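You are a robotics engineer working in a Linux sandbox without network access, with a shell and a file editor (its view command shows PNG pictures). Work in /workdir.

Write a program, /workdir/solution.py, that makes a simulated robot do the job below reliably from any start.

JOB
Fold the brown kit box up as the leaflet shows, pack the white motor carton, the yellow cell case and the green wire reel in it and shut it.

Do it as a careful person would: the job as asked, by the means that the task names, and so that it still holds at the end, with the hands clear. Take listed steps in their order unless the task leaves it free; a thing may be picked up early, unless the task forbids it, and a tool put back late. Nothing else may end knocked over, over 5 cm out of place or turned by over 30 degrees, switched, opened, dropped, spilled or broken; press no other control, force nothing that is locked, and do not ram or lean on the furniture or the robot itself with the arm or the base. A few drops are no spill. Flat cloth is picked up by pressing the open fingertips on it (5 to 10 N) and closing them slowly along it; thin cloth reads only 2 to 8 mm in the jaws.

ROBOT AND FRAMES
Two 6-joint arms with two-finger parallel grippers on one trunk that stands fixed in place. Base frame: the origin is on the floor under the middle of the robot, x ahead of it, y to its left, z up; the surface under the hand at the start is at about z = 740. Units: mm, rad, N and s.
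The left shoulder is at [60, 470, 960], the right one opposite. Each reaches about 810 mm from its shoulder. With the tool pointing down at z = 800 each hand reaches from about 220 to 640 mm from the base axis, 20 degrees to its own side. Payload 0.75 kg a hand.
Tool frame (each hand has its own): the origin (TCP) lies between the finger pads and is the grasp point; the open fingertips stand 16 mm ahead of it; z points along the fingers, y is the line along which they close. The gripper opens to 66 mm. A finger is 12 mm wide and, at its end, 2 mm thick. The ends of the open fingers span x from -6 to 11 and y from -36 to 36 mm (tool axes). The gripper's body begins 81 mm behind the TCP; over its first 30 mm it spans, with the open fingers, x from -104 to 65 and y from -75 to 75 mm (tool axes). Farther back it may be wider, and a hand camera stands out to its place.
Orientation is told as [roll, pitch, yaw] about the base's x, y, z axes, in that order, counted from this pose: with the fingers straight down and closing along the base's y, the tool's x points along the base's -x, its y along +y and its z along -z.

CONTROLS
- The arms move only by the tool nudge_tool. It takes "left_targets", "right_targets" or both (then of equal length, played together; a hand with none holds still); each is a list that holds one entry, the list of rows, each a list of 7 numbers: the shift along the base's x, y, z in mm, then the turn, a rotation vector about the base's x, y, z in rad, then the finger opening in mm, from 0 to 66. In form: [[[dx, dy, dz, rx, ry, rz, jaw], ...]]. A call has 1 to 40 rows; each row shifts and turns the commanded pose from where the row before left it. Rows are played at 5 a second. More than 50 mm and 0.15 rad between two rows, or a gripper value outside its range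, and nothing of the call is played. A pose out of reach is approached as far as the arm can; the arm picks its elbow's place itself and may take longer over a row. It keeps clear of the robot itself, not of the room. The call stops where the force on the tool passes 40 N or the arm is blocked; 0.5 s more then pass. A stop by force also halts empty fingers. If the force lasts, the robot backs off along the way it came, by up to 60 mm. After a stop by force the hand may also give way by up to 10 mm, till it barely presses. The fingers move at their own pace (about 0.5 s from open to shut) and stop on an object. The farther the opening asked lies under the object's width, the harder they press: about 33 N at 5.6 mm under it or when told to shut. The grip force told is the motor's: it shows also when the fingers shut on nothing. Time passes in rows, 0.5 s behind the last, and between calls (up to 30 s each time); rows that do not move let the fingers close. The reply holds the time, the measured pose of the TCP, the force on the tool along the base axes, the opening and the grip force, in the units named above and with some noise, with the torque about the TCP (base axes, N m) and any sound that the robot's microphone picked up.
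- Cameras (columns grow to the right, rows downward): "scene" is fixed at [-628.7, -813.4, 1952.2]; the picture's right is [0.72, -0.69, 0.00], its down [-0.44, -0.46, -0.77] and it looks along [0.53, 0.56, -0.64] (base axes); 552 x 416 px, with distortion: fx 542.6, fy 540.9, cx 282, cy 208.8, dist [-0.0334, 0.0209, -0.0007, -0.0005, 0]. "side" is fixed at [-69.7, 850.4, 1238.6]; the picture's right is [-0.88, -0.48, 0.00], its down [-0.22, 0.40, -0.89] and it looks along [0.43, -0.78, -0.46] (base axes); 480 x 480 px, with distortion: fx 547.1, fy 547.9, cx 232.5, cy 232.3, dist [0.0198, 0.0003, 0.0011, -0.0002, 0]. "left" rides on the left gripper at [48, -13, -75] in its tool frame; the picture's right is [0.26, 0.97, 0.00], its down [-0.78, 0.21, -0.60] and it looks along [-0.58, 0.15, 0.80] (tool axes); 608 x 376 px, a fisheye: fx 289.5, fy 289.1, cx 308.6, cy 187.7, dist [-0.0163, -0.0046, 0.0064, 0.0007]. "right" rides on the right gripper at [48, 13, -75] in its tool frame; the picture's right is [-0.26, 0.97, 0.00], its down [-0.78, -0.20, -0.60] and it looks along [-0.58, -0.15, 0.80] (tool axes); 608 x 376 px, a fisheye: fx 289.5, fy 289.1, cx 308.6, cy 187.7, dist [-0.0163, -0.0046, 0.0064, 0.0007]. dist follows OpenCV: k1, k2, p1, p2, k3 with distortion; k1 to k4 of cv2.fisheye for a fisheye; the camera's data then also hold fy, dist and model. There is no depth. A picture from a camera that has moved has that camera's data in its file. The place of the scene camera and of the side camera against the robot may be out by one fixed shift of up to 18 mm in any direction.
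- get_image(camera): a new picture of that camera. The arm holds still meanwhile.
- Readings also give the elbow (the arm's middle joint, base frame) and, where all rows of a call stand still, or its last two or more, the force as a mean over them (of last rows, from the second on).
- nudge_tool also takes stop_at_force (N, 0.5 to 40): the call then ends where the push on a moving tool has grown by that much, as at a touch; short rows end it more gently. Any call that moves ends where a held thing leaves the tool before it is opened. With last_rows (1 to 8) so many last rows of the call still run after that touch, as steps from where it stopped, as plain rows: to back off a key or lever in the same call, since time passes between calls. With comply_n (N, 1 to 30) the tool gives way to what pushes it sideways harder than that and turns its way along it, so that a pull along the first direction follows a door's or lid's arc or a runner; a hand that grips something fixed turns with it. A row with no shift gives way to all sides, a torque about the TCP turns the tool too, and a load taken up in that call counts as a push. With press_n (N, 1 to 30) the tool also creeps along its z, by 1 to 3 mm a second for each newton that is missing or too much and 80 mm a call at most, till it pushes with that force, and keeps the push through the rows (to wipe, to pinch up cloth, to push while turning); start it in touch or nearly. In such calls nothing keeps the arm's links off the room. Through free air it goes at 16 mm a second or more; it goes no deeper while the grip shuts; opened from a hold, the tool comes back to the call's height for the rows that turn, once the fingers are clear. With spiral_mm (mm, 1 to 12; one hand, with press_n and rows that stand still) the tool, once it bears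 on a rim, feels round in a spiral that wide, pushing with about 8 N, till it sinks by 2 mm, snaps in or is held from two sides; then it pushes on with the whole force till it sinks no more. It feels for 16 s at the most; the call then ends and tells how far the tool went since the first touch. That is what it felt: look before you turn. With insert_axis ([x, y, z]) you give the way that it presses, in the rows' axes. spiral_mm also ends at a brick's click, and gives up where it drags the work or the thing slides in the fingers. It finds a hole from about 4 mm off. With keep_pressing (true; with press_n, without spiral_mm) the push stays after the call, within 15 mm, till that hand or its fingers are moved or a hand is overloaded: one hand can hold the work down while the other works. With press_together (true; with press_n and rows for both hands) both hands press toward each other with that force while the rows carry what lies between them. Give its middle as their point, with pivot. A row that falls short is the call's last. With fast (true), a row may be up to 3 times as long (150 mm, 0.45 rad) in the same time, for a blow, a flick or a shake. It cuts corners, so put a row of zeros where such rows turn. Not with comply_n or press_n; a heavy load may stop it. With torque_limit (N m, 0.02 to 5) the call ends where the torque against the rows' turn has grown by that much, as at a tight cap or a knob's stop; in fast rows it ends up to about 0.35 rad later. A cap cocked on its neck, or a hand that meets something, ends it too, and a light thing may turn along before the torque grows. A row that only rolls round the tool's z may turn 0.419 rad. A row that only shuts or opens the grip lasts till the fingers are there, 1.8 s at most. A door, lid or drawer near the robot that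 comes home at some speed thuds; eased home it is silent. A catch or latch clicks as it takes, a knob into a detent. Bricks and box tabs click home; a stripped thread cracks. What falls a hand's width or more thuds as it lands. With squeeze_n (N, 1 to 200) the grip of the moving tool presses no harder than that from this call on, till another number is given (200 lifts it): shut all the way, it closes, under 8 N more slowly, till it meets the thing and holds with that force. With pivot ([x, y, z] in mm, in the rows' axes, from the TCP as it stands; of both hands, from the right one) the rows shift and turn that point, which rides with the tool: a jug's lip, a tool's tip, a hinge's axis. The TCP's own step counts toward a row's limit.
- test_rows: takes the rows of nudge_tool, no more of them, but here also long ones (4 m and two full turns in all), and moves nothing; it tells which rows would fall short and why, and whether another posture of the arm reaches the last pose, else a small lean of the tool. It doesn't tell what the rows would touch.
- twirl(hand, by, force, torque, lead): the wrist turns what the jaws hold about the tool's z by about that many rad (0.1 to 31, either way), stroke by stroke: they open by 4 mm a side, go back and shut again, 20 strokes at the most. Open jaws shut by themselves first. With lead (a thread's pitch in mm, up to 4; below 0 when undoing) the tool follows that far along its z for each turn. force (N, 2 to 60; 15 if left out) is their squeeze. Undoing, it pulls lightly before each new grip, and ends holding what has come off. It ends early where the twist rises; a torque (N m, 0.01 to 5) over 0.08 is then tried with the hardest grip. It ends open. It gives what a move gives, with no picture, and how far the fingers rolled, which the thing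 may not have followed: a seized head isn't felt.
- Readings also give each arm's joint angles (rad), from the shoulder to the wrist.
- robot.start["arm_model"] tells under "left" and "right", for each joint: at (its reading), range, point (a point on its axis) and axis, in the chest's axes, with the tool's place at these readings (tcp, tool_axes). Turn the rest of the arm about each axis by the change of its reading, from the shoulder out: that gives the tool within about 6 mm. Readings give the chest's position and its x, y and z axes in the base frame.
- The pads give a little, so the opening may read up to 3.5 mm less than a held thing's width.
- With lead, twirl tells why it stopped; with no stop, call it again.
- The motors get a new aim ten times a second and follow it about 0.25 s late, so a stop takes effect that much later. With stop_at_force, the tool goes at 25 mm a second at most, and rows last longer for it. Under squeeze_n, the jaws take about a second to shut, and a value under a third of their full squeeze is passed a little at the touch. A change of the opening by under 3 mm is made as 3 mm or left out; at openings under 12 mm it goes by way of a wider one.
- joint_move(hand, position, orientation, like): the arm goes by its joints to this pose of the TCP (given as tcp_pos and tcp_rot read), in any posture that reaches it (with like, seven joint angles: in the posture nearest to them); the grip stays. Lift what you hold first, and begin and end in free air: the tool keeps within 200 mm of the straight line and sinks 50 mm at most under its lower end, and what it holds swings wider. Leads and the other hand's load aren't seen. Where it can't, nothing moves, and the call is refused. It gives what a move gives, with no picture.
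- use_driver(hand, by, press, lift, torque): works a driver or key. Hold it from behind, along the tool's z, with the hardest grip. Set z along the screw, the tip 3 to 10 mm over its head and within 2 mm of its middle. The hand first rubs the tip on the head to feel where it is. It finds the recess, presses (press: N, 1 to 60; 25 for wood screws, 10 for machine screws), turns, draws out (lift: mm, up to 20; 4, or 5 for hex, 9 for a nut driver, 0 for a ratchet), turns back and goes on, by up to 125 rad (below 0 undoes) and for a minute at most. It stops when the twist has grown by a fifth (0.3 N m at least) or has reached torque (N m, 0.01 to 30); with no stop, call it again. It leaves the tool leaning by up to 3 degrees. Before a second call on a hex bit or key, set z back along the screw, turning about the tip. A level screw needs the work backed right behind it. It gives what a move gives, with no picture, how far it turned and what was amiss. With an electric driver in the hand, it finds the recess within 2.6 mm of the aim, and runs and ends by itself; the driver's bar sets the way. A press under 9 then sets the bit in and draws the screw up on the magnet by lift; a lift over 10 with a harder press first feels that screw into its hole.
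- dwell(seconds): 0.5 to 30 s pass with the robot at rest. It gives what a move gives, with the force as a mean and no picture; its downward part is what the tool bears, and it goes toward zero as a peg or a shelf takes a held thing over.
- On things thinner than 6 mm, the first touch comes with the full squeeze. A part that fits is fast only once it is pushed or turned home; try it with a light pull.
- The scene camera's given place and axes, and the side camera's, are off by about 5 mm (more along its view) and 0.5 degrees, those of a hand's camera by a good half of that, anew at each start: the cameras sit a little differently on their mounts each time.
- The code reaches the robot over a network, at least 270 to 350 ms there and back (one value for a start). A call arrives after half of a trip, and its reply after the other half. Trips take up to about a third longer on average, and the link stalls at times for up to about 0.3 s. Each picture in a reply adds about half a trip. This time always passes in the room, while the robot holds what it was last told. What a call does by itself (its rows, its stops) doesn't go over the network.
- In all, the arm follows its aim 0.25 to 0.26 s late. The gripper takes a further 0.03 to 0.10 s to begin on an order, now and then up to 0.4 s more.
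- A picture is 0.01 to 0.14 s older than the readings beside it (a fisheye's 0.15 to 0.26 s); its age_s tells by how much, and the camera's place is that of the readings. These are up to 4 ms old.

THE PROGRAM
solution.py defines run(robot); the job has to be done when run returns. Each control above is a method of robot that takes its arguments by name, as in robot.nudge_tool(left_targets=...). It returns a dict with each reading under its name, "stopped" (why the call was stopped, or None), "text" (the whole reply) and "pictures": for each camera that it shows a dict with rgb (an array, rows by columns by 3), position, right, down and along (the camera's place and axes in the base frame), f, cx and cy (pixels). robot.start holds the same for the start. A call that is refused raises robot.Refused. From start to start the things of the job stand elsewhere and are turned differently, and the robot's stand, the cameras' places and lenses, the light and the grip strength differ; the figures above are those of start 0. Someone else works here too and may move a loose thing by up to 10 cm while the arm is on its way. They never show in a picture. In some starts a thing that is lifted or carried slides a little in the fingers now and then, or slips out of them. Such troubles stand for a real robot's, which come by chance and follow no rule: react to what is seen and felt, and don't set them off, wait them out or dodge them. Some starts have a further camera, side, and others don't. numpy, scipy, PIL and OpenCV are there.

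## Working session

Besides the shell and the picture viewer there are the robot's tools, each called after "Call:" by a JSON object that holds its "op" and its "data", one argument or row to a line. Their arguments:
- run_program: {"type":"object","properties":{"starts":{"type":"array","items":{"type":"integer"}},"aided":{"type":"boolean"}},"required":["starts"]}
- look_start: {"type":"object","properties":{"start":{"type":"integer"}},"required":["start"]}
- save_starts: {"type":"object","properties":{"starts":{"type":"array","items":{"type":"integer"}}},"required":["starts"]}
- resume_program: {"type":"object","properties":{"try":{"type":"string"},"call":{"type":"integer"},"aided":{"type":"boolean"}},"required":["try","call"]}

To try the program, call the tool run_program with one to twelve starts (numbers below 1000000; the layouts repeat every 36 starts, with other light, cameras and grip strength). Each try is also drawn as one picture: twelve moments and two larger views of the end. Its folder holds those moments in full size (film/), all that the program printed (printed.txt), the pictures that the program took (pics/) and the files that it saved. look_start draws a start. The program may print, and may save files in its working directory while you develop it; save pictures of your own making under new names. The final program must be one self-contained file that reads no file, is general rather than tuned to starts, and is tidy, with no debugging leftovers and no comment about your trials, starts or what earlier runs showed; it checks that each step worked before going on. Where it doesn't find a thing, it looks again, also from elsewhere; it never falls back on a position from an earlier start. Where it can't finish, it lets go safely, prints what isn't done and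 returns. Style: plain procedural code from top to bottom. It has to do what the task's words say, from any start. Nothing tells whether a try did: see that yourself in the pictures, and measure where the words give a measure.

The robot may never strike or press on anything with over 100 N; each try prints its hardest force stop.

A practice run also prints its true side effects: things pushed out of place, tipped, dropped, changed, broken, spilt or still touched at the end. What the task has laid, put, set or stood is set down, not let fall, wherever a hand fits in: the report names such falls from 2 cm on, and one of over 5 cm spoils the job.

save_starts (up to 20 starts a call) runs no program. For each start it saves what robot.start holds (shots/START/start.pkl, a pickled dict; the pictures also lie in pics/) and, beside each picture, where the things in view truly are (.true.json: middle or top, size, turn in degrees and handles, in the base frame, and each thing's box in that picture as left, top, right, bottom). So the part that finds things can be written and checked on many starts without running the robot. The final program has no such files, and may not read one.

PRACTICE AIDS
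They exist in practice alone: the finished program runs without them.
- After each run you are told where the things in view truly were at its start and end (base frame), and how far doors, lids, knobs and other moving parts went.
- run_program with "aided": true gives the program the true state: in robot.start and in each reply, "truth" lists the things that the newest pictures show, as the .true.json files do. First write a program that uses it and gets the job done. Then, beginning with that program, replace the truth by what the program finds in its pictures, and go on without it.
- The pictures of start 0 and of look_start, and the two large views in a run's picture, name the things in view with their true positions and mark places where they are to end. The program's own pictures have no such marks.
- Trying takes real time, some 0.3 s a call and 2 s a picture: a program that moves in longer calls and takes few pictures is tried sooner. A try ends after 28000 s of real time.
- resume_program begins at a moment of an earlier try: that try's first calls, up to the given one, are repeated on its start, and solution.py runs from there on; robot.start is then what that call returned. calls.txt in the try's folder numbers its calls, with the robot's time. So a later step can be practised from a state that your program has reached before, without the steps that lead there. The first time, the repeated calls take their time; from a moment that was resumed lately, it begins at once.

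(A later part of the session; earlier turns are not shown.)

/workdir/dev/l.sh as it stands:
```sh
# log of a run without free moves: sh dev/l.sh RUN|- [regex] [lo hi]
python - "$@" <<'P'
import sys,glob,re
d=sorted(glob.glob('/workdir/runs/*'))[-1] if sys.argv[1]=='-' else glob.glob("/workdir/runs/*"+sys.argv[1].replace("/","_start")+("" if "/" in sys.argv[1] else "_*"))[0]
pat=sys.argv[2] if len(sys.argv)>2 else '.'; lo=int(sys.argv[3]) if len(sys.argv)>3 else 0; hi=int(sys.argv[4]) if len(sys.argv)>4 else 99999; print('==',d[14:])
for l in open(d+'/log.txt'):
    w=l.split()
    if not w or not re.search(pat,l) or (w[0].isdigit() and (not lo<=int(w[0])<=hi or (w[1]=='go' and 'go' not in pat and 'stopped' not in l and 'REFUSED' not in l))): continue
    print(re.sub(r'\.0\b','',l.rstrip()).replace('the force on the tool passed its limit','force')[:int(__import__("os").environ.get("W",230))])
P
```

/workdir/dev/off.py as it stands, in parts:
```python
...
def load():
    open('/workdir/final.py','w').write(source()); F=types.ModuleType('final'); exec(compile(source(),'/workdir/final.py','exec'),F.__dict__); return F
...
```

```bash
cd /workdir; ls; wc -l src/*; cat solution.py; sh dev/l.sh 095/9 "roll_front|start_flap|LOOK|GLANCE|pin" 0 2000 | cut -c1-260 | tail -80
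```

```text
cache
dev
final.py
geo.py
m.png
m2.png
pics
runs
shots
solution.py
src
start0
summ.py
  145 src/p1_head.py
  150 src/p2_move.py
  289 src/p3_see.py
   55 src/p4_find.py
  182 src/p5_look.py
  277 src/p6_fold.py
  193 src/p7_pack.py
  100 src/p8_run.py
 1391 total
import sys; sys.path.insert(0,'/workdir/dev')
import harness
def run(robot): harness.go(robot,'')
77 GLANCE right moved [-0.7 0.8 -0.2] err [-0.4 0.2 -0.3]
79 start_flap:900 r [98.7 56.6 3.7] d[-4.1 0.6 -0.1] r[0.1 0.7 0.5] F[13 4 4] g66
80 start_flap:905 r [88.3 59.1 11.3] d[-11.9 3.1 -5.3] r[-0 1.9 0.5] F[10 5 8] g50.4
88 LOOK ('side+', 'front ear+', 'back ear+') [419.3 64.5 182.3] err [-2.8 -3.1 -0.2] side+=6/0
95 LOOK () [432.7 62.6 181.1] err [-3.4 -2.7 -0.2] side+=6/0?
97 pin:879 l [-60.3 -18.4 2.5] d[-0.3 1.6 -0.5] r[-0.5 0.8 -0.8] F[5 1 20] g0
99 GLANCE right moved [-1.2 0.4 -0.1] err [-0.6 0.2 -0.3]
101 start_flap:900 r [97.9 57.5 3.4] d[-4.9 1.5 -0.3] r[0.2 0.7 0.5] F[13 7 2] g66
102 start_flap:905 r [87 59.5 10.9] d[-13.1 3.5 -5.6] r[-0.5 2.1 0.1] F[10 5 8] g48.5
110 LOOK ('side+', 'front ear+', 'back ear+') [438.8 63.6 181.8] err [-3.3 -3.1 -0.1] side+=6/2
117 LOOK () [414.4 62.5 180.7] err [-3.3 -2.8 -0.2] side+=6/2?
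119 pin:879 l [-59.1 -20.1 2.8] d[0.9 -0.1 -0.2] r[-0.3 0.2 -0.5] F[2 0 22] g0
121 GLANCE right moved [-1.3 0.4 -0.1] err [-0.8 0.1 -0.3]
123 start_flap:900 r [99.5 58 3.3] d[-3.4 2 -0.5] r[0.4 0.6 0.5] F[0 0 2] g66 stopped in row 16 (left hand): force at 40 N (the reading
131 LOOK ('side+', 'front ear+', 'back ear+') [419 63.5 180.7] err [-3.3 -2.8 -0.2] side+=9/2
138 LOOK () [433.8 63.6 180.4] err [-3.4 -3.2 -0.2] side+=9/2?
140 pin:879 l [-60 -20.1 2.9] d[0 -0.1 -0.1] r[-0.3 0.5 -0.9] F[1 2 23] g0
142 GLANCE right moved [-1 0.4 -0.1] err [-0.8 -0.1 -0.3]
144 start_flap:900 r [100.5 56.7 2.7] d[-2.3 0.7 -1] r[0.2 0.4 0.7] F[13 3 7] g66
145 start_flap:905 r [101.3 57.2 12.2] d[1.1 1.2 -4.4] r[0.2 0.5 1.5] F[14 3 12] g51.8
146 start_flap:911 r [111.1 55.2 31.8] d[-1.6 -0.8 1.9] r[-0.5 0.1 -0] F[-8 -9 -3] g66
158 LOOK ('side+', 'front ear+', 'back ear+') [438.9 63.5 182.4] err [-2.7 -3.1 -0.1] side+=91/91 fear+=-38/-38 bear+=-37/-38
165 LOOK () [415 62.4 181.2] err [-2.9 -2.9 -0.4] side+=91/91? fear+=-38/-38 bear+=-37/-38
167 pin:879 r [53.6 8.4 3.7] d[-0.4 -1.6 0.7] r[0.1 0.4 0.2] F[-2 -4 20] g0
169 GLANCE left moved [-1.5 0.1 -0] err [-0.9 -0.5 -0.2]
171 start_flap:900 l [-102 -66 2.1] d[0.8 0 -2] r[0.3 -0.5 0.2] F[-12 -6 4] g66
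172 start_flap:905 l [-100.5 -65.2 13.1] d[-0.3 0.8 -3.8] r[0.6 -0.5 0.8] F[-19 -0 7] g54.7
173 start_flap:911 l [-114 -66.3 31.2] d[-1.4 -0.3 1] r[0.1 -0 0.2] F[2 -2 -3] g66
185 LOOK ('side-', 'front ear-', 'back ear-') [413.9 63.7 181.6] err [-3.2 -2.8 -0.2] side+=91/85 fear+=-38/-38 bear+=-37/-35 side-=91/0? fear-=-38/-38 bear-=-38/0?
187 pin:879 r [1.3 223.8 1.2] d[1.3 -1.2 -1.8] r[0.1 0.1 0.4] F[4 2 10] g0
199 LOOK ('front ear+',) [414.9 63.7 181.6] err [-2.8 -2.8 -0.4] side+=91/90 fear+=88/87 bear+=-37/-35 side-=91/0? fear-=-38/-38 bear-=-38/0?
201 pin:879 r [3 224.5 0.6] d[3 -0.5 -2.4] r[0.2 -0.1 0.2] F[2 1 11] g0
213 LOOK ('front ear-',) [417.8 63.7 180.8] err [-2.7 -3 -0.2] side+=91/90 fear+=88/87 bear+=-37/-35 side-=91/0? fear-=88/88 bear-=-38/0?
215 pin:879 l [0.3 -164.5 1.2] d[0.3 0.5 -1.8] r[-0.1 0.2 0.1] F[-3 1 9] g0
227 LOOK ('back ear+',) [417.7 63.6 180.7] err [-2.3 -3 -0.1] side+=91/90 fear+=88/87 bear+=87/87 side-=91/0? fear-=88/88 bear-=-38/0?
229 pin:879 l [0.2 -163.8 0.9] d[0.2 1.2 -2.1] r[0.1 0.3 -0.2] F[-2 0 11] g0
241 LOOK ('back ear-',) [418.2 63.4 180.9] err [-2.7 -2.9 -0.1] side+=91/90 fear+=88/87 bear+=87/87 side-=91/0? fear-=88/88 bear-=87/0?
243 pin:879 r [1 24.7 1.5] d[1 -0.3 -1.5] r[0.4 0.4 0.2] F[-4 -7 19] g0
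245 GLANCE left moved [-1 0.2 -0.1] err [0.3 -0.1 -0.4]
247 start_flap:900 l [2 -160.3 2.3] d[2 1.7 -1.2] r[0.4 -0.4 0.5] F[5 -16 2] g64.8
248 start_flap:905 l [2.8 -158.1 16.5] d[2.8 -1.8 -4.9] r[0.7 -0.7 0.8] F[5 -21 13] g51.1
249 start_flap:911 l [-1 -170.8 32.4] d[-1 0.7 0.7] r[0 0.2 0.3] F[-6 5 -3] g66
251 roll_front:1028 l [-43.6 -76.9 32.5] d[1.4 -0.6 -1.9] r[-0.1 -0.1 -0.2] F[8 -5 9] g37.7
252 roll_front:1028 l [-44.7 -77.2 23.4] d[0.3 5.3 2.1] r[0.9 0.4 -0.1] F[-5 3 4] g23.3 stopped in row 8 (left hand): the held thing left the tool; the commanded pose is now the
253 roll_front:1028 l [-44.4 -78.3 21.8] d[0.6 4.1 0.6] r[0.7 0.3 -0.1] F[-4 3 0] g23.5 | r [-1.8 26.4 2.7] d[-0.7 1.2 -0.3] r[0.3 0.6 0.6] F[-2 -2 -1] g0 stopped in row 1 (left hand): the held thing left the tool; the commanded p
254 roll_front:1028 l [-44.1 -79 21.7] d[0.9 3.5 0.5] r[0.5 0.3 -0] F[5 -1 3] g23 | r [-0.8 25.9 1.2] d[0.3 0.7 -1.8] r[0.6 0.2 0.5] F[8 10 23] g0
255 roll_front:1030 l [-42.8 -82.9 21.1] d[2.2 5.2 1.1] r[0.4 -0.1 -0] F[-9 10 -1] g16.3
256 roll_front:1031 r [0.9 25.2 77.9] d[2 -0 -0.1] r[-0.1 -0.4 -0.2] F[0 1 -4] g0
264 LOOK ('front',) [419.6 71.2 180.2] err [-2.5 -3.7 -0.2] front=48/51 top=39/13 inner=59/80 side+=91/91 fear+=88/88 bear+=87/87 side-=91/92? fear-=88/88 bear-=87/88?
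266 pin:879 r [0.2 24.1 1] d[0.2 -0.9 -2] r[0.2 0.7 -0] F[-5 -7 20] g0
268 roll_front:1028 l [-44.9 -82.9 32.6] d[0.1 -6.6 -1.8] r[-0.7 -0.6 0.1] F[14 -12 13] g45.4
269 roll_front:1028 l [-46.1 -83.6 26.3] d[-1.1 -1.1 5.1] r[0.1 0 0.3] F[13 -11 12] g45.6
270 roll_front:1030 l [-45.3 -84 24.2] d[-0.3 4.1 4.2] r[0.6 0 0.2] F[-5 7 1] g45.8
271 roll_front:1031 r [-0.6 23.9 81.3] d[-0.6 -1.1 3.3] r[-0.5 0 -0.9] F[-0 1 -4] g0
279 LOOK ('front',) [420.7 66.8 179.3] err [-2.3 -3.9 -0.3] front=48/51 top=35/10 inner=61/80 side+=91/92 fear+=88/88 bear+=87/87 side-=91/92? fear-=88/88 bear-=87/88?
281 pin:879 r [2.7 25.1 0.5] d[2.7 0.1 -2.5] r[0.6 0.4 0.1] F[2 0 21] g0
283 roll_front:1028 l [-45.2 -84 32.5] d[-0.2 -7.7 -1.9] r[-0.6 -0.9 0.2] F[13 -13 12] g45.4
284 roll_front:1028 l [-46.1 -84.8 24.6] d[-1.1 -2.3 3.4] r[-0.1 0.1 0.2] F[12 -11 10] g45.6
285 roll_front:1030 l [-45.6 -84.1 24.3] d[-0.6 4 4.3] r[0.6 0.2 0.2] F[-6 7 0] g45.6
286 roll_front:1031 r [-0.4 24.2 80.2] d[-0.4 -0.8 2.2] r[-0.3 0.1 -0.8] F[1 1 -4] g0
294 LOOK ('front',) [421.7 61.1 178.4] err [-2.3 -3.5 -0.3] front=48/51 top=37/11 inner=60/80 side+=91/92 fear+=88/88 bear+=87/87 side-=91/92? fear-=88/89 bear-=87/88?
296 pin:879 r [1.4 23.9 1.9] d[1.4 -1.1 -1.1] r[0.2 0.6 0.4] F[-4 -5 19] g0
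298 roll_front:1028 l [-42.1 -78.4 27.9] d[2.9 -2.1 -6.5] r[-0.6 -0.6 -0.4] F[8 -6 5] g37
299 roll_front:1028 l [-42.9 -80.9 20.3] d[2.1 1.6 -0.9] r[-0.2 -0.1 -0.2] F[9 -6 4] g21.8
300 roll_front:1030 l [-43 -85 18.4] d[2 3.1 -1.6] r[0.1 -0.1 -0.1] F[-7 7 -2] g14.4
301 roll_front:1031 r [0 23.6 82] d[0 -1.4 4] r[-0.6 0.3 -0.6] F[0 0 -4] g0
309 LOOK ('front',) [424.5 71.4 177.8] err [-2.2 -4 -0.2] front=47/52 top=49/17 inner=53/80 side+=91/92 fear+=88/88 bear+=87/87 side-=91/92? fear-=88/88 bear-=87/88?
316 LOOK () [414.1 64 179.5] err [-2.4 -3.9 -0.3] front=47/51 top=49/17 inner=53/80 side+=91/92 fear+=88/88 bear+=87/87? side-=91/92? fear-=88/88 bear-=87/88?
318 pin:879 r [1.7 23.4 1.7] d[1.7 -1.6 -1.3] r[0.2 0.4 0.3] F[-3 -6 19] g0
320 roll_front:1028 l [-45 -84.5 31] d[0 -8.1 -3.4] r[-1 -0.5 -0.2] F[14 -14 11] g45.4
321 roll_front:1028 l [-45.2 -86.1 23.9] d[-0.2 -3.7 2.7] r[-0.3 -0.1 -0.2] F[12 -12 11] g45.8
322 roll_front:1030 l [-45.5 -85.3 23.7] d[-0.5 2.8 3.7] r[0.5 0.2 -0.1] F[-4 5 0] g45.8
323 roll_front:1031 r [-0.8 25 79.8] d[-0.8 -0 1.8] r[-0.2 0 -0.7] F[0 1 -4] g0
331 LOOK ('front',) [415.9 59.5 178.5] err [-2.5 -3.6 -0.4] front=48/52 top=43/14 inner=56/80 side+=91/92 fear+=88/89 bear+=87/86 side-=91/92? fear-=88/89 bear-=87/88?
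333 pin:879 r [-0.1 23.3 2] d[-0.1 -1.7 -1] r[0.1 0.4 0.1] F[-1 -3 20] g0
335 roll_front:1028 l [-45.6 -85 31.3] d[-0.6 -8.7 -3.1] r[-0.7 -0.6 0.1] F[13 -12 11] g45.6
336 roll_front:1028 l [-46.2 -85.3 23.9] d[-1.2 -2.8 2.6] r[-0.2 0.1 -0] F[14 -11 9] g45.8
337 roll_front:1030 l [-46.3 -84.7 23.6] d[-1.3 3.4 3.6] r[0.4 0.4 -0] F[-10 9 -0] g45.6
338 roll_front:1031 r [-1.2 24.7 81.4] d[-1.2 -0.3 3.4] r[-0.5 0 -0.7] F[1 1 -4] g0
346 LOOK ('front',) [417.7 55.3 177.6] err [-2.6 -4 -0.3] front=48/52 top=42/14 inner=56/80 side+=91/92 fear+=88/89 bear+=87/86 side-=91/92? fear-=88/89 bear-=87/88?
```

```bash
cd /workdir; cat src/p6_fold.py
```

```text
# ---------------------------------------------------------------- folding

WORK = {'x': 408.0, 'y': 60.0, 'yaw': 180.0}        # where the tray is folded and the lid is raised
LID_WORK = {'x': 400.0, 'y': 168.0, 'yaw': 180.0}   # where the lid's flaps are folded
TRAY = {'x': 450.0, 'y': 15.0, 'yaw': 90.0}         # where the tray is packed and shut, its lid toward the robot

# For each flap: the hand that bends it and its lean, a point of its crease, its outward heading, its length, and
# the place and the lean of the other hand, which holds the blank down.
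FLAPS = {'side+': ('right', (-90, 4), (86.5, 56), 0, 49, (-60, -20), (90, 36, -50)),
         'side-': ('left', (90, 8), (-86.5, -66), 180, 49, (54, 10), (-90, 34, -45)),
         'inner': ('left', (180, 3), (0, -147.4), -90, 45.6, (0, 25), (-90, 35, -90)),
         'wing+': ('right', (-90, 6), (82, 278), 0, 40.5, (-66, 233), (90, 45, -55)),
         'wing-': ('right', (-90, 6), (-82, 278), 180, 40.5, (62, 233), (90, 30, 98)),
         'flap': ('right', (180, 3), (-28, 313.5), 90, 40.2, (0, 172), (90, 38, 0))}


def pose(tip, axes, jaw, push=(0, 0, 0), at=TIP):
    """A pose of a path, given in the box frame."""
    return world(tip), turned(axes), jaw, turned(np.array(push, float)), at


def lies_at(goal, mm, degrees):
    return max(abs(BOX['x'] - goal['x']), abs(BOX['y'] - goal['y'])) < mm and abs(wrapped(BOX['yaw'] - goal['yaw'])) < degrees


def drag_blank(goal):
    """Slides the blank to a place under the shut fingertips of both hands."""
    def finger(hand, spot, z, force=0, drag=(0, 0, 0)):
        leant = eased(hand, world([*spot, z]), turned(lean(100 * SIDE[hand], 10, 90 * SIDE[hand])))
        return (*leant, 0, force * (0.55 * np.array(drag) - [0, 0, 1]))

    def awkward(hand, spot):
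        """Prefers the middle of the bottom or of the lid, over the table and within easy reach."""
        tip = world([*spot, 0])
        far = np.hypot(*(tip - shoulder(hand))[:2])
        return abs(spot[0]) + abs(spot[1] - 87 + 122 * SIDE[hand]) + 5 * max(0, 330 - tip[0]) + 3 * max(0, far - 590)

    spots = {hand: min(((x, y) for x in range(-60, 61, 15) for y in ys), key=lambda spot: awkward(hand, spot))
             for hand, ys in (('left', (-35, -65, -115) if BOX['side+'] < 40 else (-25,)), ('right', (150, 180, 210)))}
    for hand in SIDE:
        travel({hand: finger(hand, spots[hand], 25)})
    follow({hand: [finger(hand, spots[hand], *key) for key in ((14,), (7,), (3, 3), (3, 7), (3, 7))] for hand in SIDE},
           squeeze_n=200)
    paths = {hand: [] for hand in SIDE}
    for place in poses_between(dict(BOX), goal):
        before = {hand: world([*spots[hand], 3]) for hand in SIDE}
        BOX.update(place)
        for hand in SIDE:
            paths[hand].append(finger(hand, spots[hand], 3, 7, unit(world([*spots[hand], 3]) - before[hand])))
    follow({hand: paths[hand] + paths[hand][-1:] * 2 + [finger(hand, spots[hand], z) for z in (3, 12, 40, 70)]
            for hand in SIDE})


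def pin(hand, spot, leaning, force):
    """Holds the blank down with shut fingertips."""
    travel({hand: pose([*spot, 25], lean(*leaning), 0)})
    follow({hand: [pose([*spot, z], lean(*leaning), 0, (0, 0, -push))
                   for z, push in ((14, 0), (7, 0), (3, 0), (3, 4), (3, 8), (3, force), (3, force))]}, squeeze_n=200)


def start_flap(name):
    """Breaks the crease of a flat flap: one pad pushes on its edge, then the hand pinches it and rolls inward."""
    hand, leaning, crease, outward, length, held, _ = FLAPS[name]
    frame, apart, most = turn('z', outward), length + 16, 36 if name == 'inner' else 24
    to_holder = unit(np.r_[held - length * heading(outward) - crease, 0])

    def at(roll, clear=0, rise=0, inward=0, down=0, jaw=16):
        """The inner fingertip 16 mm inside the crease and the outer one at the edge, the lower one on its ground."""
        rolled = frame @ turn('y', -roll)
        half, axes = rolled @ [apart / 2, 0, 0], rolled @ frame.T @ lean(*leaning)
        z = max(3, -apart * heading(roll)[1]) + 5 * heading(leaning[1])[1] + rise
        return pose(np.r_[crease, z] + frame @ [clear - 16, 0, 0] + half, axes, min(length + jaw, 66),
                    inward * to_holder - [0, 0, down], TIP + axes.T @ half * np.clip(-roll / 2 - 1.3, -1, 1))

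    travel({hand: at(-6, 0, 105)})
    glance(hand)
    travel({hand: at(-6, 9, 25)})
    follow({hand: [at(-6, 9, rise, 0, down) for rise, down in ((14, 0), (8, 0), (3, 0), (0, 3), (0, 6), (0, 8))]
            + [at(-6, clear, 0, 3, 8) for clear in (7, 5, 3, 1, 0)] + [at(-6, 0, 0, inward, 8) for inward in (5, 7, 9, 11, 11)]},
           squeeze_n=200)
    if local(tip_pose(hand, joints(hand))[0])[:2] @ heading(outward) > local(aim(hand)[0])[:2] @ heading(outward) + 5:
        raise Trouble(f'a finger is caught short of the {name} panel')
    follow({hand: [at(roll, 0, 0, 10, down) for roll, down in ((-4.5, 8), (-3, 9), (-1.5, 11))]
            + [at(-0.5, 0, 0, 10, 14, jaw) for jaw in (16, 1, 1, 1, 1)]
            + [at(roll, 0, 0, 10, 14, 1) for roll in np.r_[1:most:1.5, most, most]]}, squeeze_n=14)
    if LINK['reply'][real(hand) + '_gripper_force'] < 4:
        raise Trouble(f'the {name} panel slipped from the fingers')
    BOX[name] = 13
    follow({hand: [at(most * (1 + 2 * share) / 3, 0, 0, 10 * share, 14 * share, 1) for share in (0.8, 0.5, 0.2, 0)]
            + [at(most / 3, clear, rise, 0, 0, 22) for clear, rise in ((0, 1), (0, 1), (3, 3), (8, 8), (10, 22))]})


def overbend(angle):
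    """How far a crease has to be bent to come to rest at this angle."""
    return angle / 0.6 + 12


def bend_flap(name, peak, attempt):
    """One pad bends a flap over to the peak angle, while the other hand holds the blank."""
    hand, leaning, crease, outward, length, _, _ = FLAPS[name]
    frame, origin = turn('z', outward), np.r_[crease, 1.5]
    rolled = frame @ turn('y', 6)
    axes = rolled @ frame.T @ lean(*leaning)

    def at(angle, clear=0, share=1, rise=0):
        """The outer pad on the flap at this angle, or clear outside it, with a share of the force that it takes."""
        (c, s), arm, apart = heading(angle), length - 8, np.interp(angle, [40, 95], [60, 18])
        if angle < 90:
            x, z = length * c + 1.5 * s, max(length * s - 1.5 * c - 8, -1)
            push = [-share * np.interp(angle, [30, 70], [9, 3.5]), 0, 0]
        else:
            x, z = arm * c + 1.5 * s, arm * s - 1.5 * c
            force = share * ((1.25 * angle + 22) / arm + (length > 45) * np.interp(angle, [125, 145], [0, 8]))
            push = [-force * s, 0, force * c]
        half = rolled @ [apart / 2, 0, 0]
        return pose(origin + frame @ [x + clear, 0, z + 5 * heading(leaning[1])[1] + rise] - half, axes, apart,
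                    frame @ push, TIP + axes.T @ half)

    pin(OTHER[hand], *FLAPS[name][5:], 20)
    if BOX[name] < 20 + 20 * (attempt % 2):
        start_flap(name)
    first, angles = BOX[name], np.r_[12:36:3, 36:130:6, 130:peak:2, peak, peak]
    travel({hand: at(first, 10, 0, 25)}, TABLE + (30 if first == 13 else 105))
    approach = ((10, 0, 14), (10, 0, 6), (9, 0, 1), (6, 0, 0), (3, 0, 0), (0, 0.1, 0), (0, 0.3, 0))
    follow({hand: [at(first, *key) for key in approach]
            + [at(angle, 0, min(1, 0.3 + (angle - first) / 16)) for angle in angles[(angles > first) & (angles <= peak)]]},
           squeeze_n=200)
    LINK['robot'].dwell(seconds=2)
    BOX[name] = 0.6 * (peak - 12)
    BOX.update({ear: -38 for ear in PANELS if PANELS[ear][0] == name})
    back = 95 if peak > 130 else 0.6 * peak
    follow({hand: [at(angle, 0, (angle - back) / (peak - back)) for angle in np.linspace(peak, back, 9)[1:]]
            + [at(back, clear, 0, rise) for clear, rise in ((6, 0), (10, 2), (11, 12), (11, 30), (11, 55))]})
    lift(OTHER[hand], 70)


def fold_ear(name, peak):
    """Pinches an ear of an upright side wall from above and turns it in."""
    sx, sy = 1 if name[-1] == '+' else -1, -1 if name.startswith('front') else 1
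    hand, radius = ('left', 42) if sy < 0 else ('right', 39)
    pin(OTHER[hand], (0, 225 if sy < 0 else -165), (100 * sy, 10, 90 * sy), 8)

    def at(angle, jaw, z=30):
        tip = np.array([86.5 * sx, 88 * sy, 0]) + turn('z', angle * sx * sy) @ [0, sy * radius, z]
        return (*eased(hand, world(tip), turned(lean((90 + max(angle, -10)) * sx * sy, 0))), jaw)

    found, first = np.clip(BOX[name], -30, 90), np.clip(BOX[name], -10, 90)
    travel({hand: at(found, 56, 70)})
    follow({hand: [at(found, 56, z) for z in (55, 42, 30, 30)] + [at(first, jaw) for jaw in (50, 30, 0, 0, 0)]}, squeeze_n=200)
    if not 1 < gap(hand) < 8:
        raise Trouble(f'the {name} panel is not between the fingers')
    follow({hand: [at(angle, 0) for angle in np.r_[np.linspace(first, peak, 24)[1:], peak]]})
    LINK['robot'].dwell(seconds=2)
    BOX[name] = 88
    follow({hand: [at(angle, 0) for angle in np.linspace(peak, 88, 9)[1:]] + [at(88, 24, z) for z in (30, 30, 45, 65, 90)]})
    lift(OTHER[hand])


def astride(inside, z, tilt, apart, inward=0, down=0, jaw=None):
    """The left hand over the front wall: its inner fingertip so far inside the crease, the hand leaning out by tilt."""
    rolled = turn('x', tilt)
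    half, axes = rolled @ [0, apart / 2, 0], rolled @ lean(180, 3)
    return pose([-45, inside - 91.5, z] - half, axes, apart if jaw is None else jaw, (0, inward, -down), TIP + axes.T @ half)


def press_tabs(y):
    """While the left hand holds the front wall closed, the right presses on its top until the tabs click home."""
    def ridge(z, force=0):
        axes = lean(225, 37, -90)
        return pose([66, y, z] + 2 * np.sign(axes[2, 1]) * axes[:, 1], axes, 0, (0, 0, -force))

    def on_ridge():
        return local(tip_pose('right', joints('right'))[0])[2] > 47

    travel({'right': ridge(72)}, 812)
    follow({'right': [ridge(*key) for key in ((66,), (62,), (58,), (56, 4), (55, 8), (54, 12), (53, 16))],
            'left': [astride(8.4, 19, 0, 10, 0, 3, 0)]}, squeeze_n=8)
    try:
        for force in (24, 28, 31, 33, 35):
            if 'click' not in LINK['heard'] and on_ridge():
                follow({'right': [ridge(52, force - less) for less in (3, 1, 0)], 'left': [astride(8.4, 17, 0, 10, 0, 10, 0)]})
        follow({'left': [astride(8.4, 17, 0, 10, 0, 0, jaw) for jaw in (0, 12, 12, 15, 15)]})
        if 'click' in LINK['heard']:
            follow({'right': [ridge(51, force) for force in (26, 28, 28, 28)]})
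    except Trouble as why:
        print(f'pressing the tabs home: {why}')
    follow({'right': [ridge(*key) for key in ((53, 12), (55, 4), (60,), (68,), (78,))], 'left': [astride(8.4, 19, 0, 10, jaw=15)]})
    for hand in SIDE:
        correct_command(hand, joints(hand))
    return 'click' in LINK['heard']


def roll_front(_):
    """Raises the front wall, rolls its inner wall over the ears, pinches both and presses the tabs home."""
    pin('right', *FLAPS['inner'][5:], 20)
    LINK['heard'] = ''
    if BOX['front'] + BOX['inner'] < 22:
        start_flap('inner')
    travel({'left': astride(-120, 12, 31, 0)})
    rise = between([(-105, 2.5, 31, 0, 1), (-98, 6, 33, 0, 3), (-90, 22, 35, 0, 3), (-79, 40, 35, 0, 2),
                    (-60, 55, 35, 0, 2), (-38, 63, 35, 0, 1), (-30, 67, 35, 30, 1), (-22, 70, 35, 62, 1)], 3)
    roll = between([(-22, 70, 35, 62, 1, 0), (0, 70, 35, 62, 1, 0), (16, 68, 35, 62, 1, 1), (31, 62, 35, 55, 2, 2),
                    (35, 54, 30, 44, 2, 4), (34, 44, 22, 39.5, 0, 7), (31, 35, 17, 35, 0, 7), (25, 27, 10, 28, 0, 5),
                    (20, 22, 4, 22, 0, 3)], 3)
    BOX.update(front=52, top=39, inner=78)
    follow({'left': [astride(*key) for key in [(-118, 6, 31, 0), (-114, 3, 31, 0), (-109, 2.5, 31, 0), *rise, *roll]]},
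           squeeze_n=200)
    follow({'left': [astride(inside, 20, 0, apart, 0, 3, 0) for inside, apart in ((18, 19), (15, 16), (12, 13), *[(8.4, 10)] * 4)]})
    lift('right', 75)
    if not 5 < gap('left') < 13:
        raise Trouble('the inner wall did not close')
    follow({'left': [astride(8.4, 19, 0, 10, 0, 3, 0)] * 2}, squeeze_n=8)
    wall = local(tip_pose('left', joints('left'))[0])[1]
    if any(press_tabs(wall + aside) for aside in (1.3, -2.2, -5.5, 4.5)):
        BOX.update(front=90, top=92, inner=87)
    follow({'left': [astride(8.4, z, 0, 10, jaw=jaw) for z, jaw in ((20, 30), (20, 50), (40, 50), (65, 50), (85, 50))]},
           squeeze_n=200)
    lift('right')


def on_lid(back, lid, along, outside=0):
    """A point so far along the lid and outside it, with the back wall and the lid at these angles."""
    c, s = heading(back + lid)
    return np.r_[0, [91.5, 1.5] + 49.1 * heading(back) + along * np.array([c, s]) + outside * np.array([s, -c])]


def tipped(point, angle):
    return turn('x', angle) @ np.add(point, [0, 93, 0]) - [0, 93, 0]


def on_front_wall(hand, tilt, z=22, jaw=0, angle=0):
    return pose(tipped([50 * SIDE[hand], -88, z], angle), turn('x', angle) @ lean(90 + 90 * SIDE[hand], tilt), jaw)


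def take_front_wall(hand, tilt, squeeze):
    travel({hand: on_front_wall(hand, tilt, 75, 36)})
    follow({hand: [on_front_wall(hand, tilt, z, jaw) for z, jaw in ((58, 36), (40, 36), (28, 34), (22, 20), *[(22, 0)] * 5)]},
           squeeze_n=squeeze)
    if not 5 < gap(hand) < 14:
        raise Trouble('the front wall is not between the fingers')


def leave_front_wall(hand, tilt):
    follow({hand: [on_front_wall(hand, tilt, z, 28) for z in (22, 22, 22, 40, 60, 85)]}, squeeze_n=200)


def raise_lid(attempt):
    """Tips the tray by its front wall so that a finger gets under the lid, and creases back wall and lid upward."""
    def under(angle, back, lid, clear=0):
        tilt = np.interp(angle + back + lid, [30, 80], [45, 35])
        slope = max(angle + back + lid, 114 - tilt)
        edge = tipped(on_lid(back, lid, 173, 1.5), angle)
        return pose(edge + np.r_[-10, (clear + 2) * heading(slope - 90) - 18 * heading(slope)], lean(-105, tilt, 90), 0)

    take_front_wall('left', 4, 22)
    follow({'left': [on_front_wall('left', 4, angle=angle) for angle in np.linspace(0, 22, 8)]})
    travel({'right': under(22, -6, -3, 35)}, 900)
    keys = between([(22, -6, -3, 35), (22, -6, -3, 0), (22, 6, 4, 0), (18, 22, 10, 0), (10, 42, 12, 0), (3, 66, 12, 0),
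                    (0, 90, 14, 0), (0, 90, 30, 0), (0, 90, 47, 0)], 4)
    follow({'right': [under(*key) for key in keys], 'left': [on_front_wall('left', 4, angle=key[0]) for key in keys]})
    BOX.update(back=38, lid=18)
    follow({'right': [under(0, *key) for key in between([(90, 47, 0), (72, 34, 0), (52, 20, 0), (44, 18, 45)], 4)]})
    lift('right')
    leave_front_wall('left', 4)


def slide_tray(goal):
    take_front_wall('left', 20, 12)
    path = []
    for place in poses_between(dict(BOX), goal, 14):
        BOX.update(place)
        path.append(on_front_wall('left', 20))
    follow({'left': path + path[-1:]})
    leave_front_wall('left', 20)
```

```bash
cd /workdir; cat src/p8_run.py; cat src/p1_head.py
```

```text
# ---------------------------------------------------------------- the job

def let_go():
    """Puts back what a hand carries, opens the fingers a little and lifts both hands clear."""
    for hand in SIDE:
        load, ARM[hand]['load'] = ARM[hand]['load'], None
        try:
            if load:
                travel({hand: (*load, 0)}, TABLE + 74)
            if aim(hand)[0][2] < TABLE + 220:
                lift(hand, 70, min(66, gap(hand) + 12))
        except Trouble as why:
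            print(f'letting go with the {real(hand)} hand: {why}')


def work(what, done, step, changed=(), tries=3):
    """Does a step, with a fresh look after each go, until the pictures show that it has worked."""
    for attempt in range(tries):
        if done():
            return
        try:
            step(attempt)
        except Trouble as why:
            print(f'{what}: {why}')
            let_go()
        look(*changed)
    if not done():
        raise Trouble(f'{what} did not work')


def bring_to(place, within=14):
    work('sliding the box into place', lambda: lies_at(place, within, 4),
         lambda _: (slide_tray if BOX['front'] > 80 else drag_blank)(place), tries=7)


def fold(place, what, done, step, changed, tries=4):
    """Like work, with the box brought to the place before each go."""
    work(what, done, lambda attempt: bring_to(place) or step(attempt), changed, tries)


def fold_flap(place, name, angle, least):
    def step(attempt):
        if attempt and name[-1] == '+' and BOX[name] < 20:  # the table's edge may have been in a finger's way
            bring_to({**place, 'x': place['x'] + 20 * (BOX['x'] < place['x'] + 10)}, 9)
        else:
            bring_to(place)
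        bend_flap(name, overbend(angle + 3 * (BOX[name] > 0.8 * least)), attempt)

    ears = [ear for ear in PANELS if PANELS[ear][0] == name]
    work(f'folding the {name} panel', lambda: BOX[name] > least, step, [name] + ears, 8)


def fold_tray():
    for name in ('side+', 'side-'):
        fold_flap(WORK, name, 89, 84)
    for name in ('front ear+', 'front ear-', 'back ear+', 'back ear-'):
        fold(WORK, f'folding the {name} panel', lambda: BOX[name] > 78, lambda attempt: fold_ear(name, 155 + 4 * attempt), [name])
    fold(WORK, 'rolling the front wall', lambda: BOX['front'] > 80 and BOX['top'] + BOX['inner'] > 165, roll_front, ['front'], 6)


def crease_lid():
    for name in ('wing+', 'wing-'):
        fold_flap(LID_WORK, name, 74, 66)
    fold_flap(LID_WORK, 'flap', 91, 84)
    fold(WORK, 'raising the lid', lambda: BOX['back'] > 28, raise_lid, ['back'])
    bring_to(TRAY)


def shut():
    def step(_):
        LINK['pressed'] = False
        if BOX['back'] > 80 and BOX['lid'] > 80:
            LINK['pressed'] = press_shut()
        elif BOX['back'] > 80 and BOX['lid'] > 60:
            tuck_flap()
        elif BOX['back'] > 80:
            BOX.update(back=48, lid=40)
        else:
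            bring_to(TRAY)
            lower_lid()

    work('shutting the lid', lambda: LINK['pressed'] and BOX['back'] > 80 and BOX['lid'] >= 86 and len(unpacked()) == len(ITEMS),
         step, ['back'], 9)
    travel({'left': post('left')})


def run(robot):
    LINK.update(robot=robot, reply=robot.start, heard='', pressed=False)
    take_over(1)
    try:
        clear_the_way(calibrate())
        fold_tray()
        crease_lid()
        pack()
        shut()
        print('The box is folded, packed and shut.')
    except Trouble as why:
        let_go()
        print(f'Not done: {why}.')
"""Fold the kit box, pack the motor carton, the cell case and the wire reel in it, and shut it.

Lengths are in mm, forces in N and the box's angles in degrees. The box frame has its origin under the middle of the
box's bottom, +Y toward the lid and z up from the table. The hand cameras do all the looking.
"""
from itertools import product

import cv2
import numpy as np
from scipy.optimize import least_squares
from scipy.spatial.transform import Rotation

TABLE = 740.0
SIDE = {'left': 1, 'right': -1}
OTHER = {'left': 'right', 'right': 'left'}
TIP = np.array([3.0, 0.0, 16.0])                        # midway between the fingertips, in the tool frame
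JOINT_LOW = np.array([-3.04, -1.80, 0.05, -3.04, -1.82, -3.04])
JOINT_HIGH = np.array([3.02, 1.19, 3.07, 3.02, 2.16, 3.02])
STIFFNESS = np.array([130, 200, 600, 36, 100, 25.0])    # N m for each rad
SAG = np.array([0, 3, 1.55, 12.8, 8.1, 60]) / 1000      # rad for each N m of the arm's weight
DEAD_BAND = np.array([2.4, 7.6, 6.3, 1.75, 3.7, 3.4]) / 1000    # rad by which friction lets a joint trail its command
LOADED_BAND = np.array([0, 1.48, 0.17, 0, 0, 0]) / 1000         # and so much more for each N m that it bears

LINK = {}       # the robot, its last reply, and whether left and right are swapped for a box that lies end for end
ARM = {}        # for each hand: its commanded pose, its aim and its calibration
BOX = {}        # the box's place (x, y, yaw) and the angle of each crease
ITEM = {}       # for each item on the table: x, y, yaw


class Trouble(Exception):
    """A step did not work."""


# ---------------------------------------------------------------- geometry and kinematics

def turn(axis, degrees):
    c, s = np.cos(np.radians(degrees)), np.sin(np.radians(degrees))
    return np.array({'x': [[1, 0, 0], [0, c, -s], [0, s, c]], 'y': [[c, 0, s], [0, 1, 0], [-s, 0, c]],
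                     'z': [[c, -s, 0], [s, c, 0], [0, 0, 1]]}[axis])


def rotation(vector):
    return cv2.Rodrigues(np.asarray(vector, float))[0]


def rotvec(matrix):
    return Rotation.from_matrix(matrix).as_rotvec()


def unit(v):
    return np.asarray(v, float) / (np.linalg.norm(v, axis=-1, keepdims=True) + 1e-9)


def heading(degrees):
    return np.array([np.cos(np.radians(degrees)), np.sin(np.radians(degrees))])


def wrapped(degrees):
    return (degrees + 180) % 360 - 180


def lean(toward, tilt, roll=0):
    """Fingers down, tilted toward a heading. At roll 0 they close across it and the camera looks along it."""
    return turn('z', toward) @ turn('y', 180 - tilt) @ turn('z', roll)


def between(keys, steps):
    """Rows that lead through the given keys, so many steps from each to the next."""
    keys = np.array(keys, float)
    times = np.linspace(0, len(keys) - 1, (len(keys) - 1) * steps + 1)[1:]
    return np.array([np.interp(times, np.arange(len(keys)), column) for column in keys.T]).T


def shoulder(hand):
    return np.array([60.0, 470.0 * SIDE[hand], 960.0])


def chain(hand, q):
    """The TCP, the tool's axes, and a point and an axis for each joint."""
    s, d = -SIDE[hand], np.degrees(q)
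    base = turn('z', s * d[0])
    upper = base @ turn('y', d[1])
    fore = upper @ turn('y', d[2])
    twist = fore @ turn('z', s * d[3])
    tool = twist @ turn('y', d[4]) @ turn('z', s * d[5])
    elbow = shoulder(hand) + upper @ [60, 0, 300]
    wrist = elbow + fore @ [0, 0, 300]
    points = np.array([shoulder(hand), shoulder(hand), elbow, wrist, wrist, wrist])
    axes = np.array([s * base[:, 2], base[:, 1], base[:, 1], s * fore[:, 2], twist[:, 1], s * tool[:, 2]])
    return wrist + 199.7 * tool[:, 2], tool, points, axes


def forward(hand, q):
    return chain(hand, q)[:2]


def inverse(hand, tcp, axes, like=None):
    """Joint angles for a pose of the TCP, or None out of reach."""
    s, upper, bend = -SIDE[hand], np.hypot(60, 300), np.arctan2(60, 300)
    wrist = tcp - 199.7 * axes[:, 2] - shoulder(hand)
    far = np.linalg.norm(wrist)
    at_shoulder = (far ** 2 + upper ** 2 - 300 ** 2) / (2 * far * upper)
    at_elbow = (far ** 2 - upper ** 2 - 300 ** 2) / (2 * upper * 300)
    if max(abs(at_shoulder), abs(at_elbow)) > 1:
        return None
    q1 = np.arctan2(wrist[1], wrist[0])
    q2 = np.arctan2(np.hypot(*wrist[:2]), wrist[2]) - np.arccos(at_shoulder) - bend
    q3 = np.arccos(at_elbow) + bend
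    m = (turn('z', np.degrees(q1)) @ turn('y', np.degrees(q2 + q3))).T @ axes
    q = np.array([s * q1, q2, q3, s * np.arctan2(m[1, 2], m[0, 2]), np.arccos(np.clip(m[2, 2], -1, 1)),
                  s * np.arctan2(m[2, 1], -m[2, 0])])
    flipped = np.r_[q[:3], q[3] - np.copysign(np.pi, q[3]), -q[4], q[5] - np.copysign(np.pi, q[5])]
    return flipped if like is not None and np.abs(flipped - like).sum() < np.abs(q - like).sum() else q


def joint_torques(hand, q, force, at):
    """Torques that a force at a point of the tool takes."""
    tcp, tool, points, axes = chain(hand, q)
    return (np.cross(tcp + tool @ at - points, force) * axes).sum(1) / 1000


def weight(hand, q):
    """The torque of the arm's own weight on each joint."""
    _, tool, points, axes = chain(hand, q)
    links = (((points[1] + points[2]) / 2, 0.8, 2), ((points[2] + points[3]) / 2, 0.9, 3),
             (points[3] + 110 * tool[:, 2] - 12 * tool[:, 0], 1.1, 6))
    return sum((np.cross(middle - points, [0, 0, -9.81 * mass]) * axes).sum(1) * (np.arange(6) < bearers)
               for middle, mass, bearers in links) / 1000


def comfortable(hand, tip, axes):
    """Whether the arm takes this pose well clear of its limits and of a straight wrist."""
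    q = inverse(hand, tip - axes @ TIP, axes)
    return q is not None and q[1] < 1.15 and q[2] > 0.42 and abs(q[3]) < 1.7 and 0.3 < q[4] < 2.05 and abs(q[5]) < 2.9


def eased(hand, tip, axes):
    """The pose, leant away from the shoulder as far as the reach needs."""
    across, strains = np.cross(unit((tip - shoulder(hand)) * [1, 1, 0]), [0, 0, 1]), []
    while len(strains) < 45 and 0 not in strains:
        leant = rotation(across * np.radians(len(strains))) @ axes
        q = inverse(hand, tip - leant @ TIP, leant)
        strains.append(9 if q is None else max(q[1] - 1.09, 0.62 - q[2], 0))
    return tip, rotation(across * np.radians(np.argmin(strains))) @ axes
```

```bash
cd /workdir/dev; cp ../solution.py wrapper.py; python -c "import off; off.load()"; cp ../final.py ../solution.py; wc ../solution.py; cat ../src/p2_move.py
```

```text
 1391  9881 70920 ../solution.py

# ---------------------------------------------------------------- moving the arms

def real(hand):
    return hand if LINK['mirror'] > 0 else OTHER[hand]


def joints(hand):
    return np.delete(np.array(LINK['reply'][real(hand) + '_joint angles'], float), 2)


def gap(hand):
    return float(np.clip(LINK['reply'][real(hand) + '_finger_gap'], 0, 66))


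def tip_pose(hand, q):
    tcp, axes = forward(hand, q + ARM[hand]['calibration'][:6])
    return tcp + axes @ TIP, axes


def aim(hand):
    return tip_pose(hand, ARM[hand]['q'])


def reset_command(hand):
    """After a stop the robot commands the pose it stands in; the next free moves correct what is left."""
    q = joints(hand)
    ARM[hand].update(q=q, command=forward(hand, q - 0.85 * SAG * weight(hand, q)), rests=0)


def take_over(mirror):
    """Starts afresh. With mirror -1 the program works in the room's mirror image, with the hands swapped."""
    LINK['mirror'] = mirror
    for hand in SIDE:
        ARM[hand] = {'calibration': np.zeros(12), 'way': np.zeros(6), 'push': np.zeros(3), 'jaw': 66,
                     'brightest': -9, 'load': None}
        reset_command(hand)


def command_row(hand, tip, axes, jaw, push=(0, 0, 0), at=TIP):
    """A row that brings the fingertips truly there and pushes so at a point of the tool, for all the arm's give."""
    arm, push = ARM[hand], np.array(push, float)
    offsets = arm['calibration'][:6]
    q = inverse(hand, tip - axes @ TIP, axes, arm['q'] + offsets)
    if q is None or (q - offsets < JOINT_LOW).any() or (q - offsets > JOINT_HIGH).any():
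        raise Trouble(f'the {real(hand)} hand cannot reach the place')
    step = q - offsets - arm['q'] + 0.25 * joint_torques(hand, q, push - arm['push'], at) / STIFFNESS
    moved = np.clip(np.abs(step) / 0.0015, 0, 1)
    way = (1 - moved) * arm['way'] + moved * np.sign(step)
    arm.update(q=q - offsets, way=way, push=push, jaw=jaw, last=(tip, axes, jaw, push, at))
    own = weight(hand, q)
    band = DEAD_BAND + LOADED_BAND * np.abs(own - joint_torques(hand, q, push, at))
    if push[2] < -7:    # a firm press has to outweigh the shoulder's friction while that joint lifts
        push = push + [0, 0, 800 * min(0, way[1]) * STIFFNESS[1] * band[1] / np.hypot(*(tip - shoulder(hand))[:2])]
    lead = band * way + joint_torques(hand, q, push, at) / STIFFNESS - SAG * own
    (old_tcp, old_axes), (tcp, tool) = arm['command'], forward(hand, arm['q'] + lead)
    shift, spin = tcp - old_tcp, rotvec(tool @ old_axes.T)
    shift, spin = unit(shift) * min(np.linalg.norm(shift), 49), unit(spin) * min(np.linalg.norm(spin), 0.148)
    arm['command'] = old_tcp + shift, rotation(spin) @ old_axes
    m = LINK['mirror']
    return np.r_[shift * [1, m, 1], spin * [m, 1, m], jaw].tolist()


def follow(paths, **options):
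    """Plays each hand's path of (tip, axes, jaw[, push[, at]]); a shorter path holds its end."""
    count = max(len(path) for path in paths.values())
    paths = {hand: (path + path[-1:] * count)[:count] for hand, path in paths.items()}
    for start in range(0, count, 40):
        kept = {hand: dict(ARM[hand]) for hand in paths}
        try:
            rows = {real(hand) + '_targets': [[command_row(hand, *pose) for pose in path[start:start + 40]]]
                    for hand, path in paths.items()}
            reply = LINK['reply'] = LINK['robot'].nudge_tool(**rows, **options)
        except (Trouble, LINK['robot'].Refused) as why:
            ARM.update(kept)
            raise Trouble(str(why)) from None
        LINK['heard'] += reply['text']
        stop = reply['stopped'] or ('out of reach' in reply['text'] and 'a pose was out of reach')
        if stop:
            for hand in SIDE:
                reset_command(hand)
            if 'left the tool' not in stop:
                raise Trouble(stop)
            played = start + int(stop.split('row ')[1].split()[0])
            return follow({hand: paths[hand][min(played, count - 1):] if hand in paths else [ARM[hand]['last']]
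                           for hand in SIDE}, **options)


def straight(start, end, jaw, twist=0.1):
    shift, spin = end[0] - start[0], rotvec(end[1] @ start[1].T)
    count = int(max(np.linalg.norm(shift) / 35, np.linalg.norm(spin) / twist)) + 1
    return [(start[0] + shift * k, rotation(spin * k) @ start[1], jaw) for k in np.arange(1, count + 1) / count]


def swing(hand, start, end, jaw):
    """A free path whose turn follows the joints, so that the wrist never wraps round."""
    first = inverse(hand, start[0] - start[1] @ TIP, start[1], ARM[hand]['q'])
    last = inverse(hand, end[0] - end[1] @ TIP, end[1])
    if first is None or last is None:
        raise Trouble(f'the {real(hand)} hand cannot reach the place')
    poses = [forward(hand, first + (last - first) * k)[1] for k in np.linspace(0, 1, 9)]
    spin = sum(np.linalg.norm(rotvec(a @ b.T)) for a, b in zip(poses, poses[1:]))
    count = int(max(np.linalg.norm(end[0] - start[0]) / 35, spin / 0.11)) + 1
    return [(start[0] + (end[0] - start[0]) * k, forward(hand, first + (last - first) * k)[1], jaw)
            for k in np.arange(1, count + 1) / count]


def correct_command(hand, before):
    """Learns from where a free hand has come to rest: a little from each joint that moved, all from a large error."""
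    arm, q = ARM[hand], joints(hand)
    error = q - arm['q']
    arm['rests'] = 1 if np.linalg.norm(tip_pose(hand, q)[0] - aim(hand)[0]) > 13 else arm['rests'] + 1
    if arm['rests'] > 1:
        telling = (np.abs(arm['way']) > 0.9) & (np.abs(q - before) > 0.001)
        error = np.clip(error, -0.02, 0.02) * telling / min(arm['rests'], 4)
    (tcp, axes), (wanted, wanted_axes) = forward(hand, arm['q'] + error), forward(hand, arm['q'])
    arm['command'] = arm['command'][0] + tcp - wanted, axes @ wanted_axes.T @ arm['command'][1]


def travel(goals, height=845):
    """Takes each hand up, over and down to its (tip, axes, jaw)."""
    paths, before = {}, {hand: joints(hand) for hand in goals}
    for hand, (tip, axes, jaw, *_) in goals.items():
        here = aim(hand)
        above = eased(hand, np.r_[here[0][:2], max(here[0][2], height)], here[1])
        over = eased(hand, np.r_[tip[:2], max(tip[2], height)], axes)
        path = straight(here, above, ARM[hand]['jaw']) + swing(hand, above, over, jaw) + straight(over, (tip, axes), jaw)
        path = [here] + [(*eased(hand, *step[:2]), step[2]) for step in path[:-1]] + path[-1:] * 2
        paths[hand] = [step for a, b in zip(path, path[1:]) for step in straight(a, b, b[2], 0.135)]
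    follow(paths)
    for hand in goals:
        correct_command(hand, before[hand])


def lift(hand, rise=60, jaw=None):
    tip, axes = aim(hand)
    jaw = ARM[hand]['jaw'] if jaw is None else jaw
    follow({hand: [(*eased(hand, tip + [0, 0, z], axes), jaw) for z in (0, 0, 6, rise / 3 + 4, rise * 2 / 3, rise)]})


def watching(hand, spot, toward, tilt, distance, roll=0):
    """The hand's pose from which its camera sees a spot of the table in the part that the open fingers leave free."""
    axes = lean(toward, tilt, roll)
    eye = np.r_[spot[:2], TABLE] - axes @ turn('y', -14) @ [0, 0, distance]
    return (*eased(hand, eye + axes @ (TIP - [48, 0, -75]), axes), 66)


def take_picture(hand):
    return make_view(hand, LINK['robot'].get_image(camera=real(hand))['pictures'][real(hand)])
```

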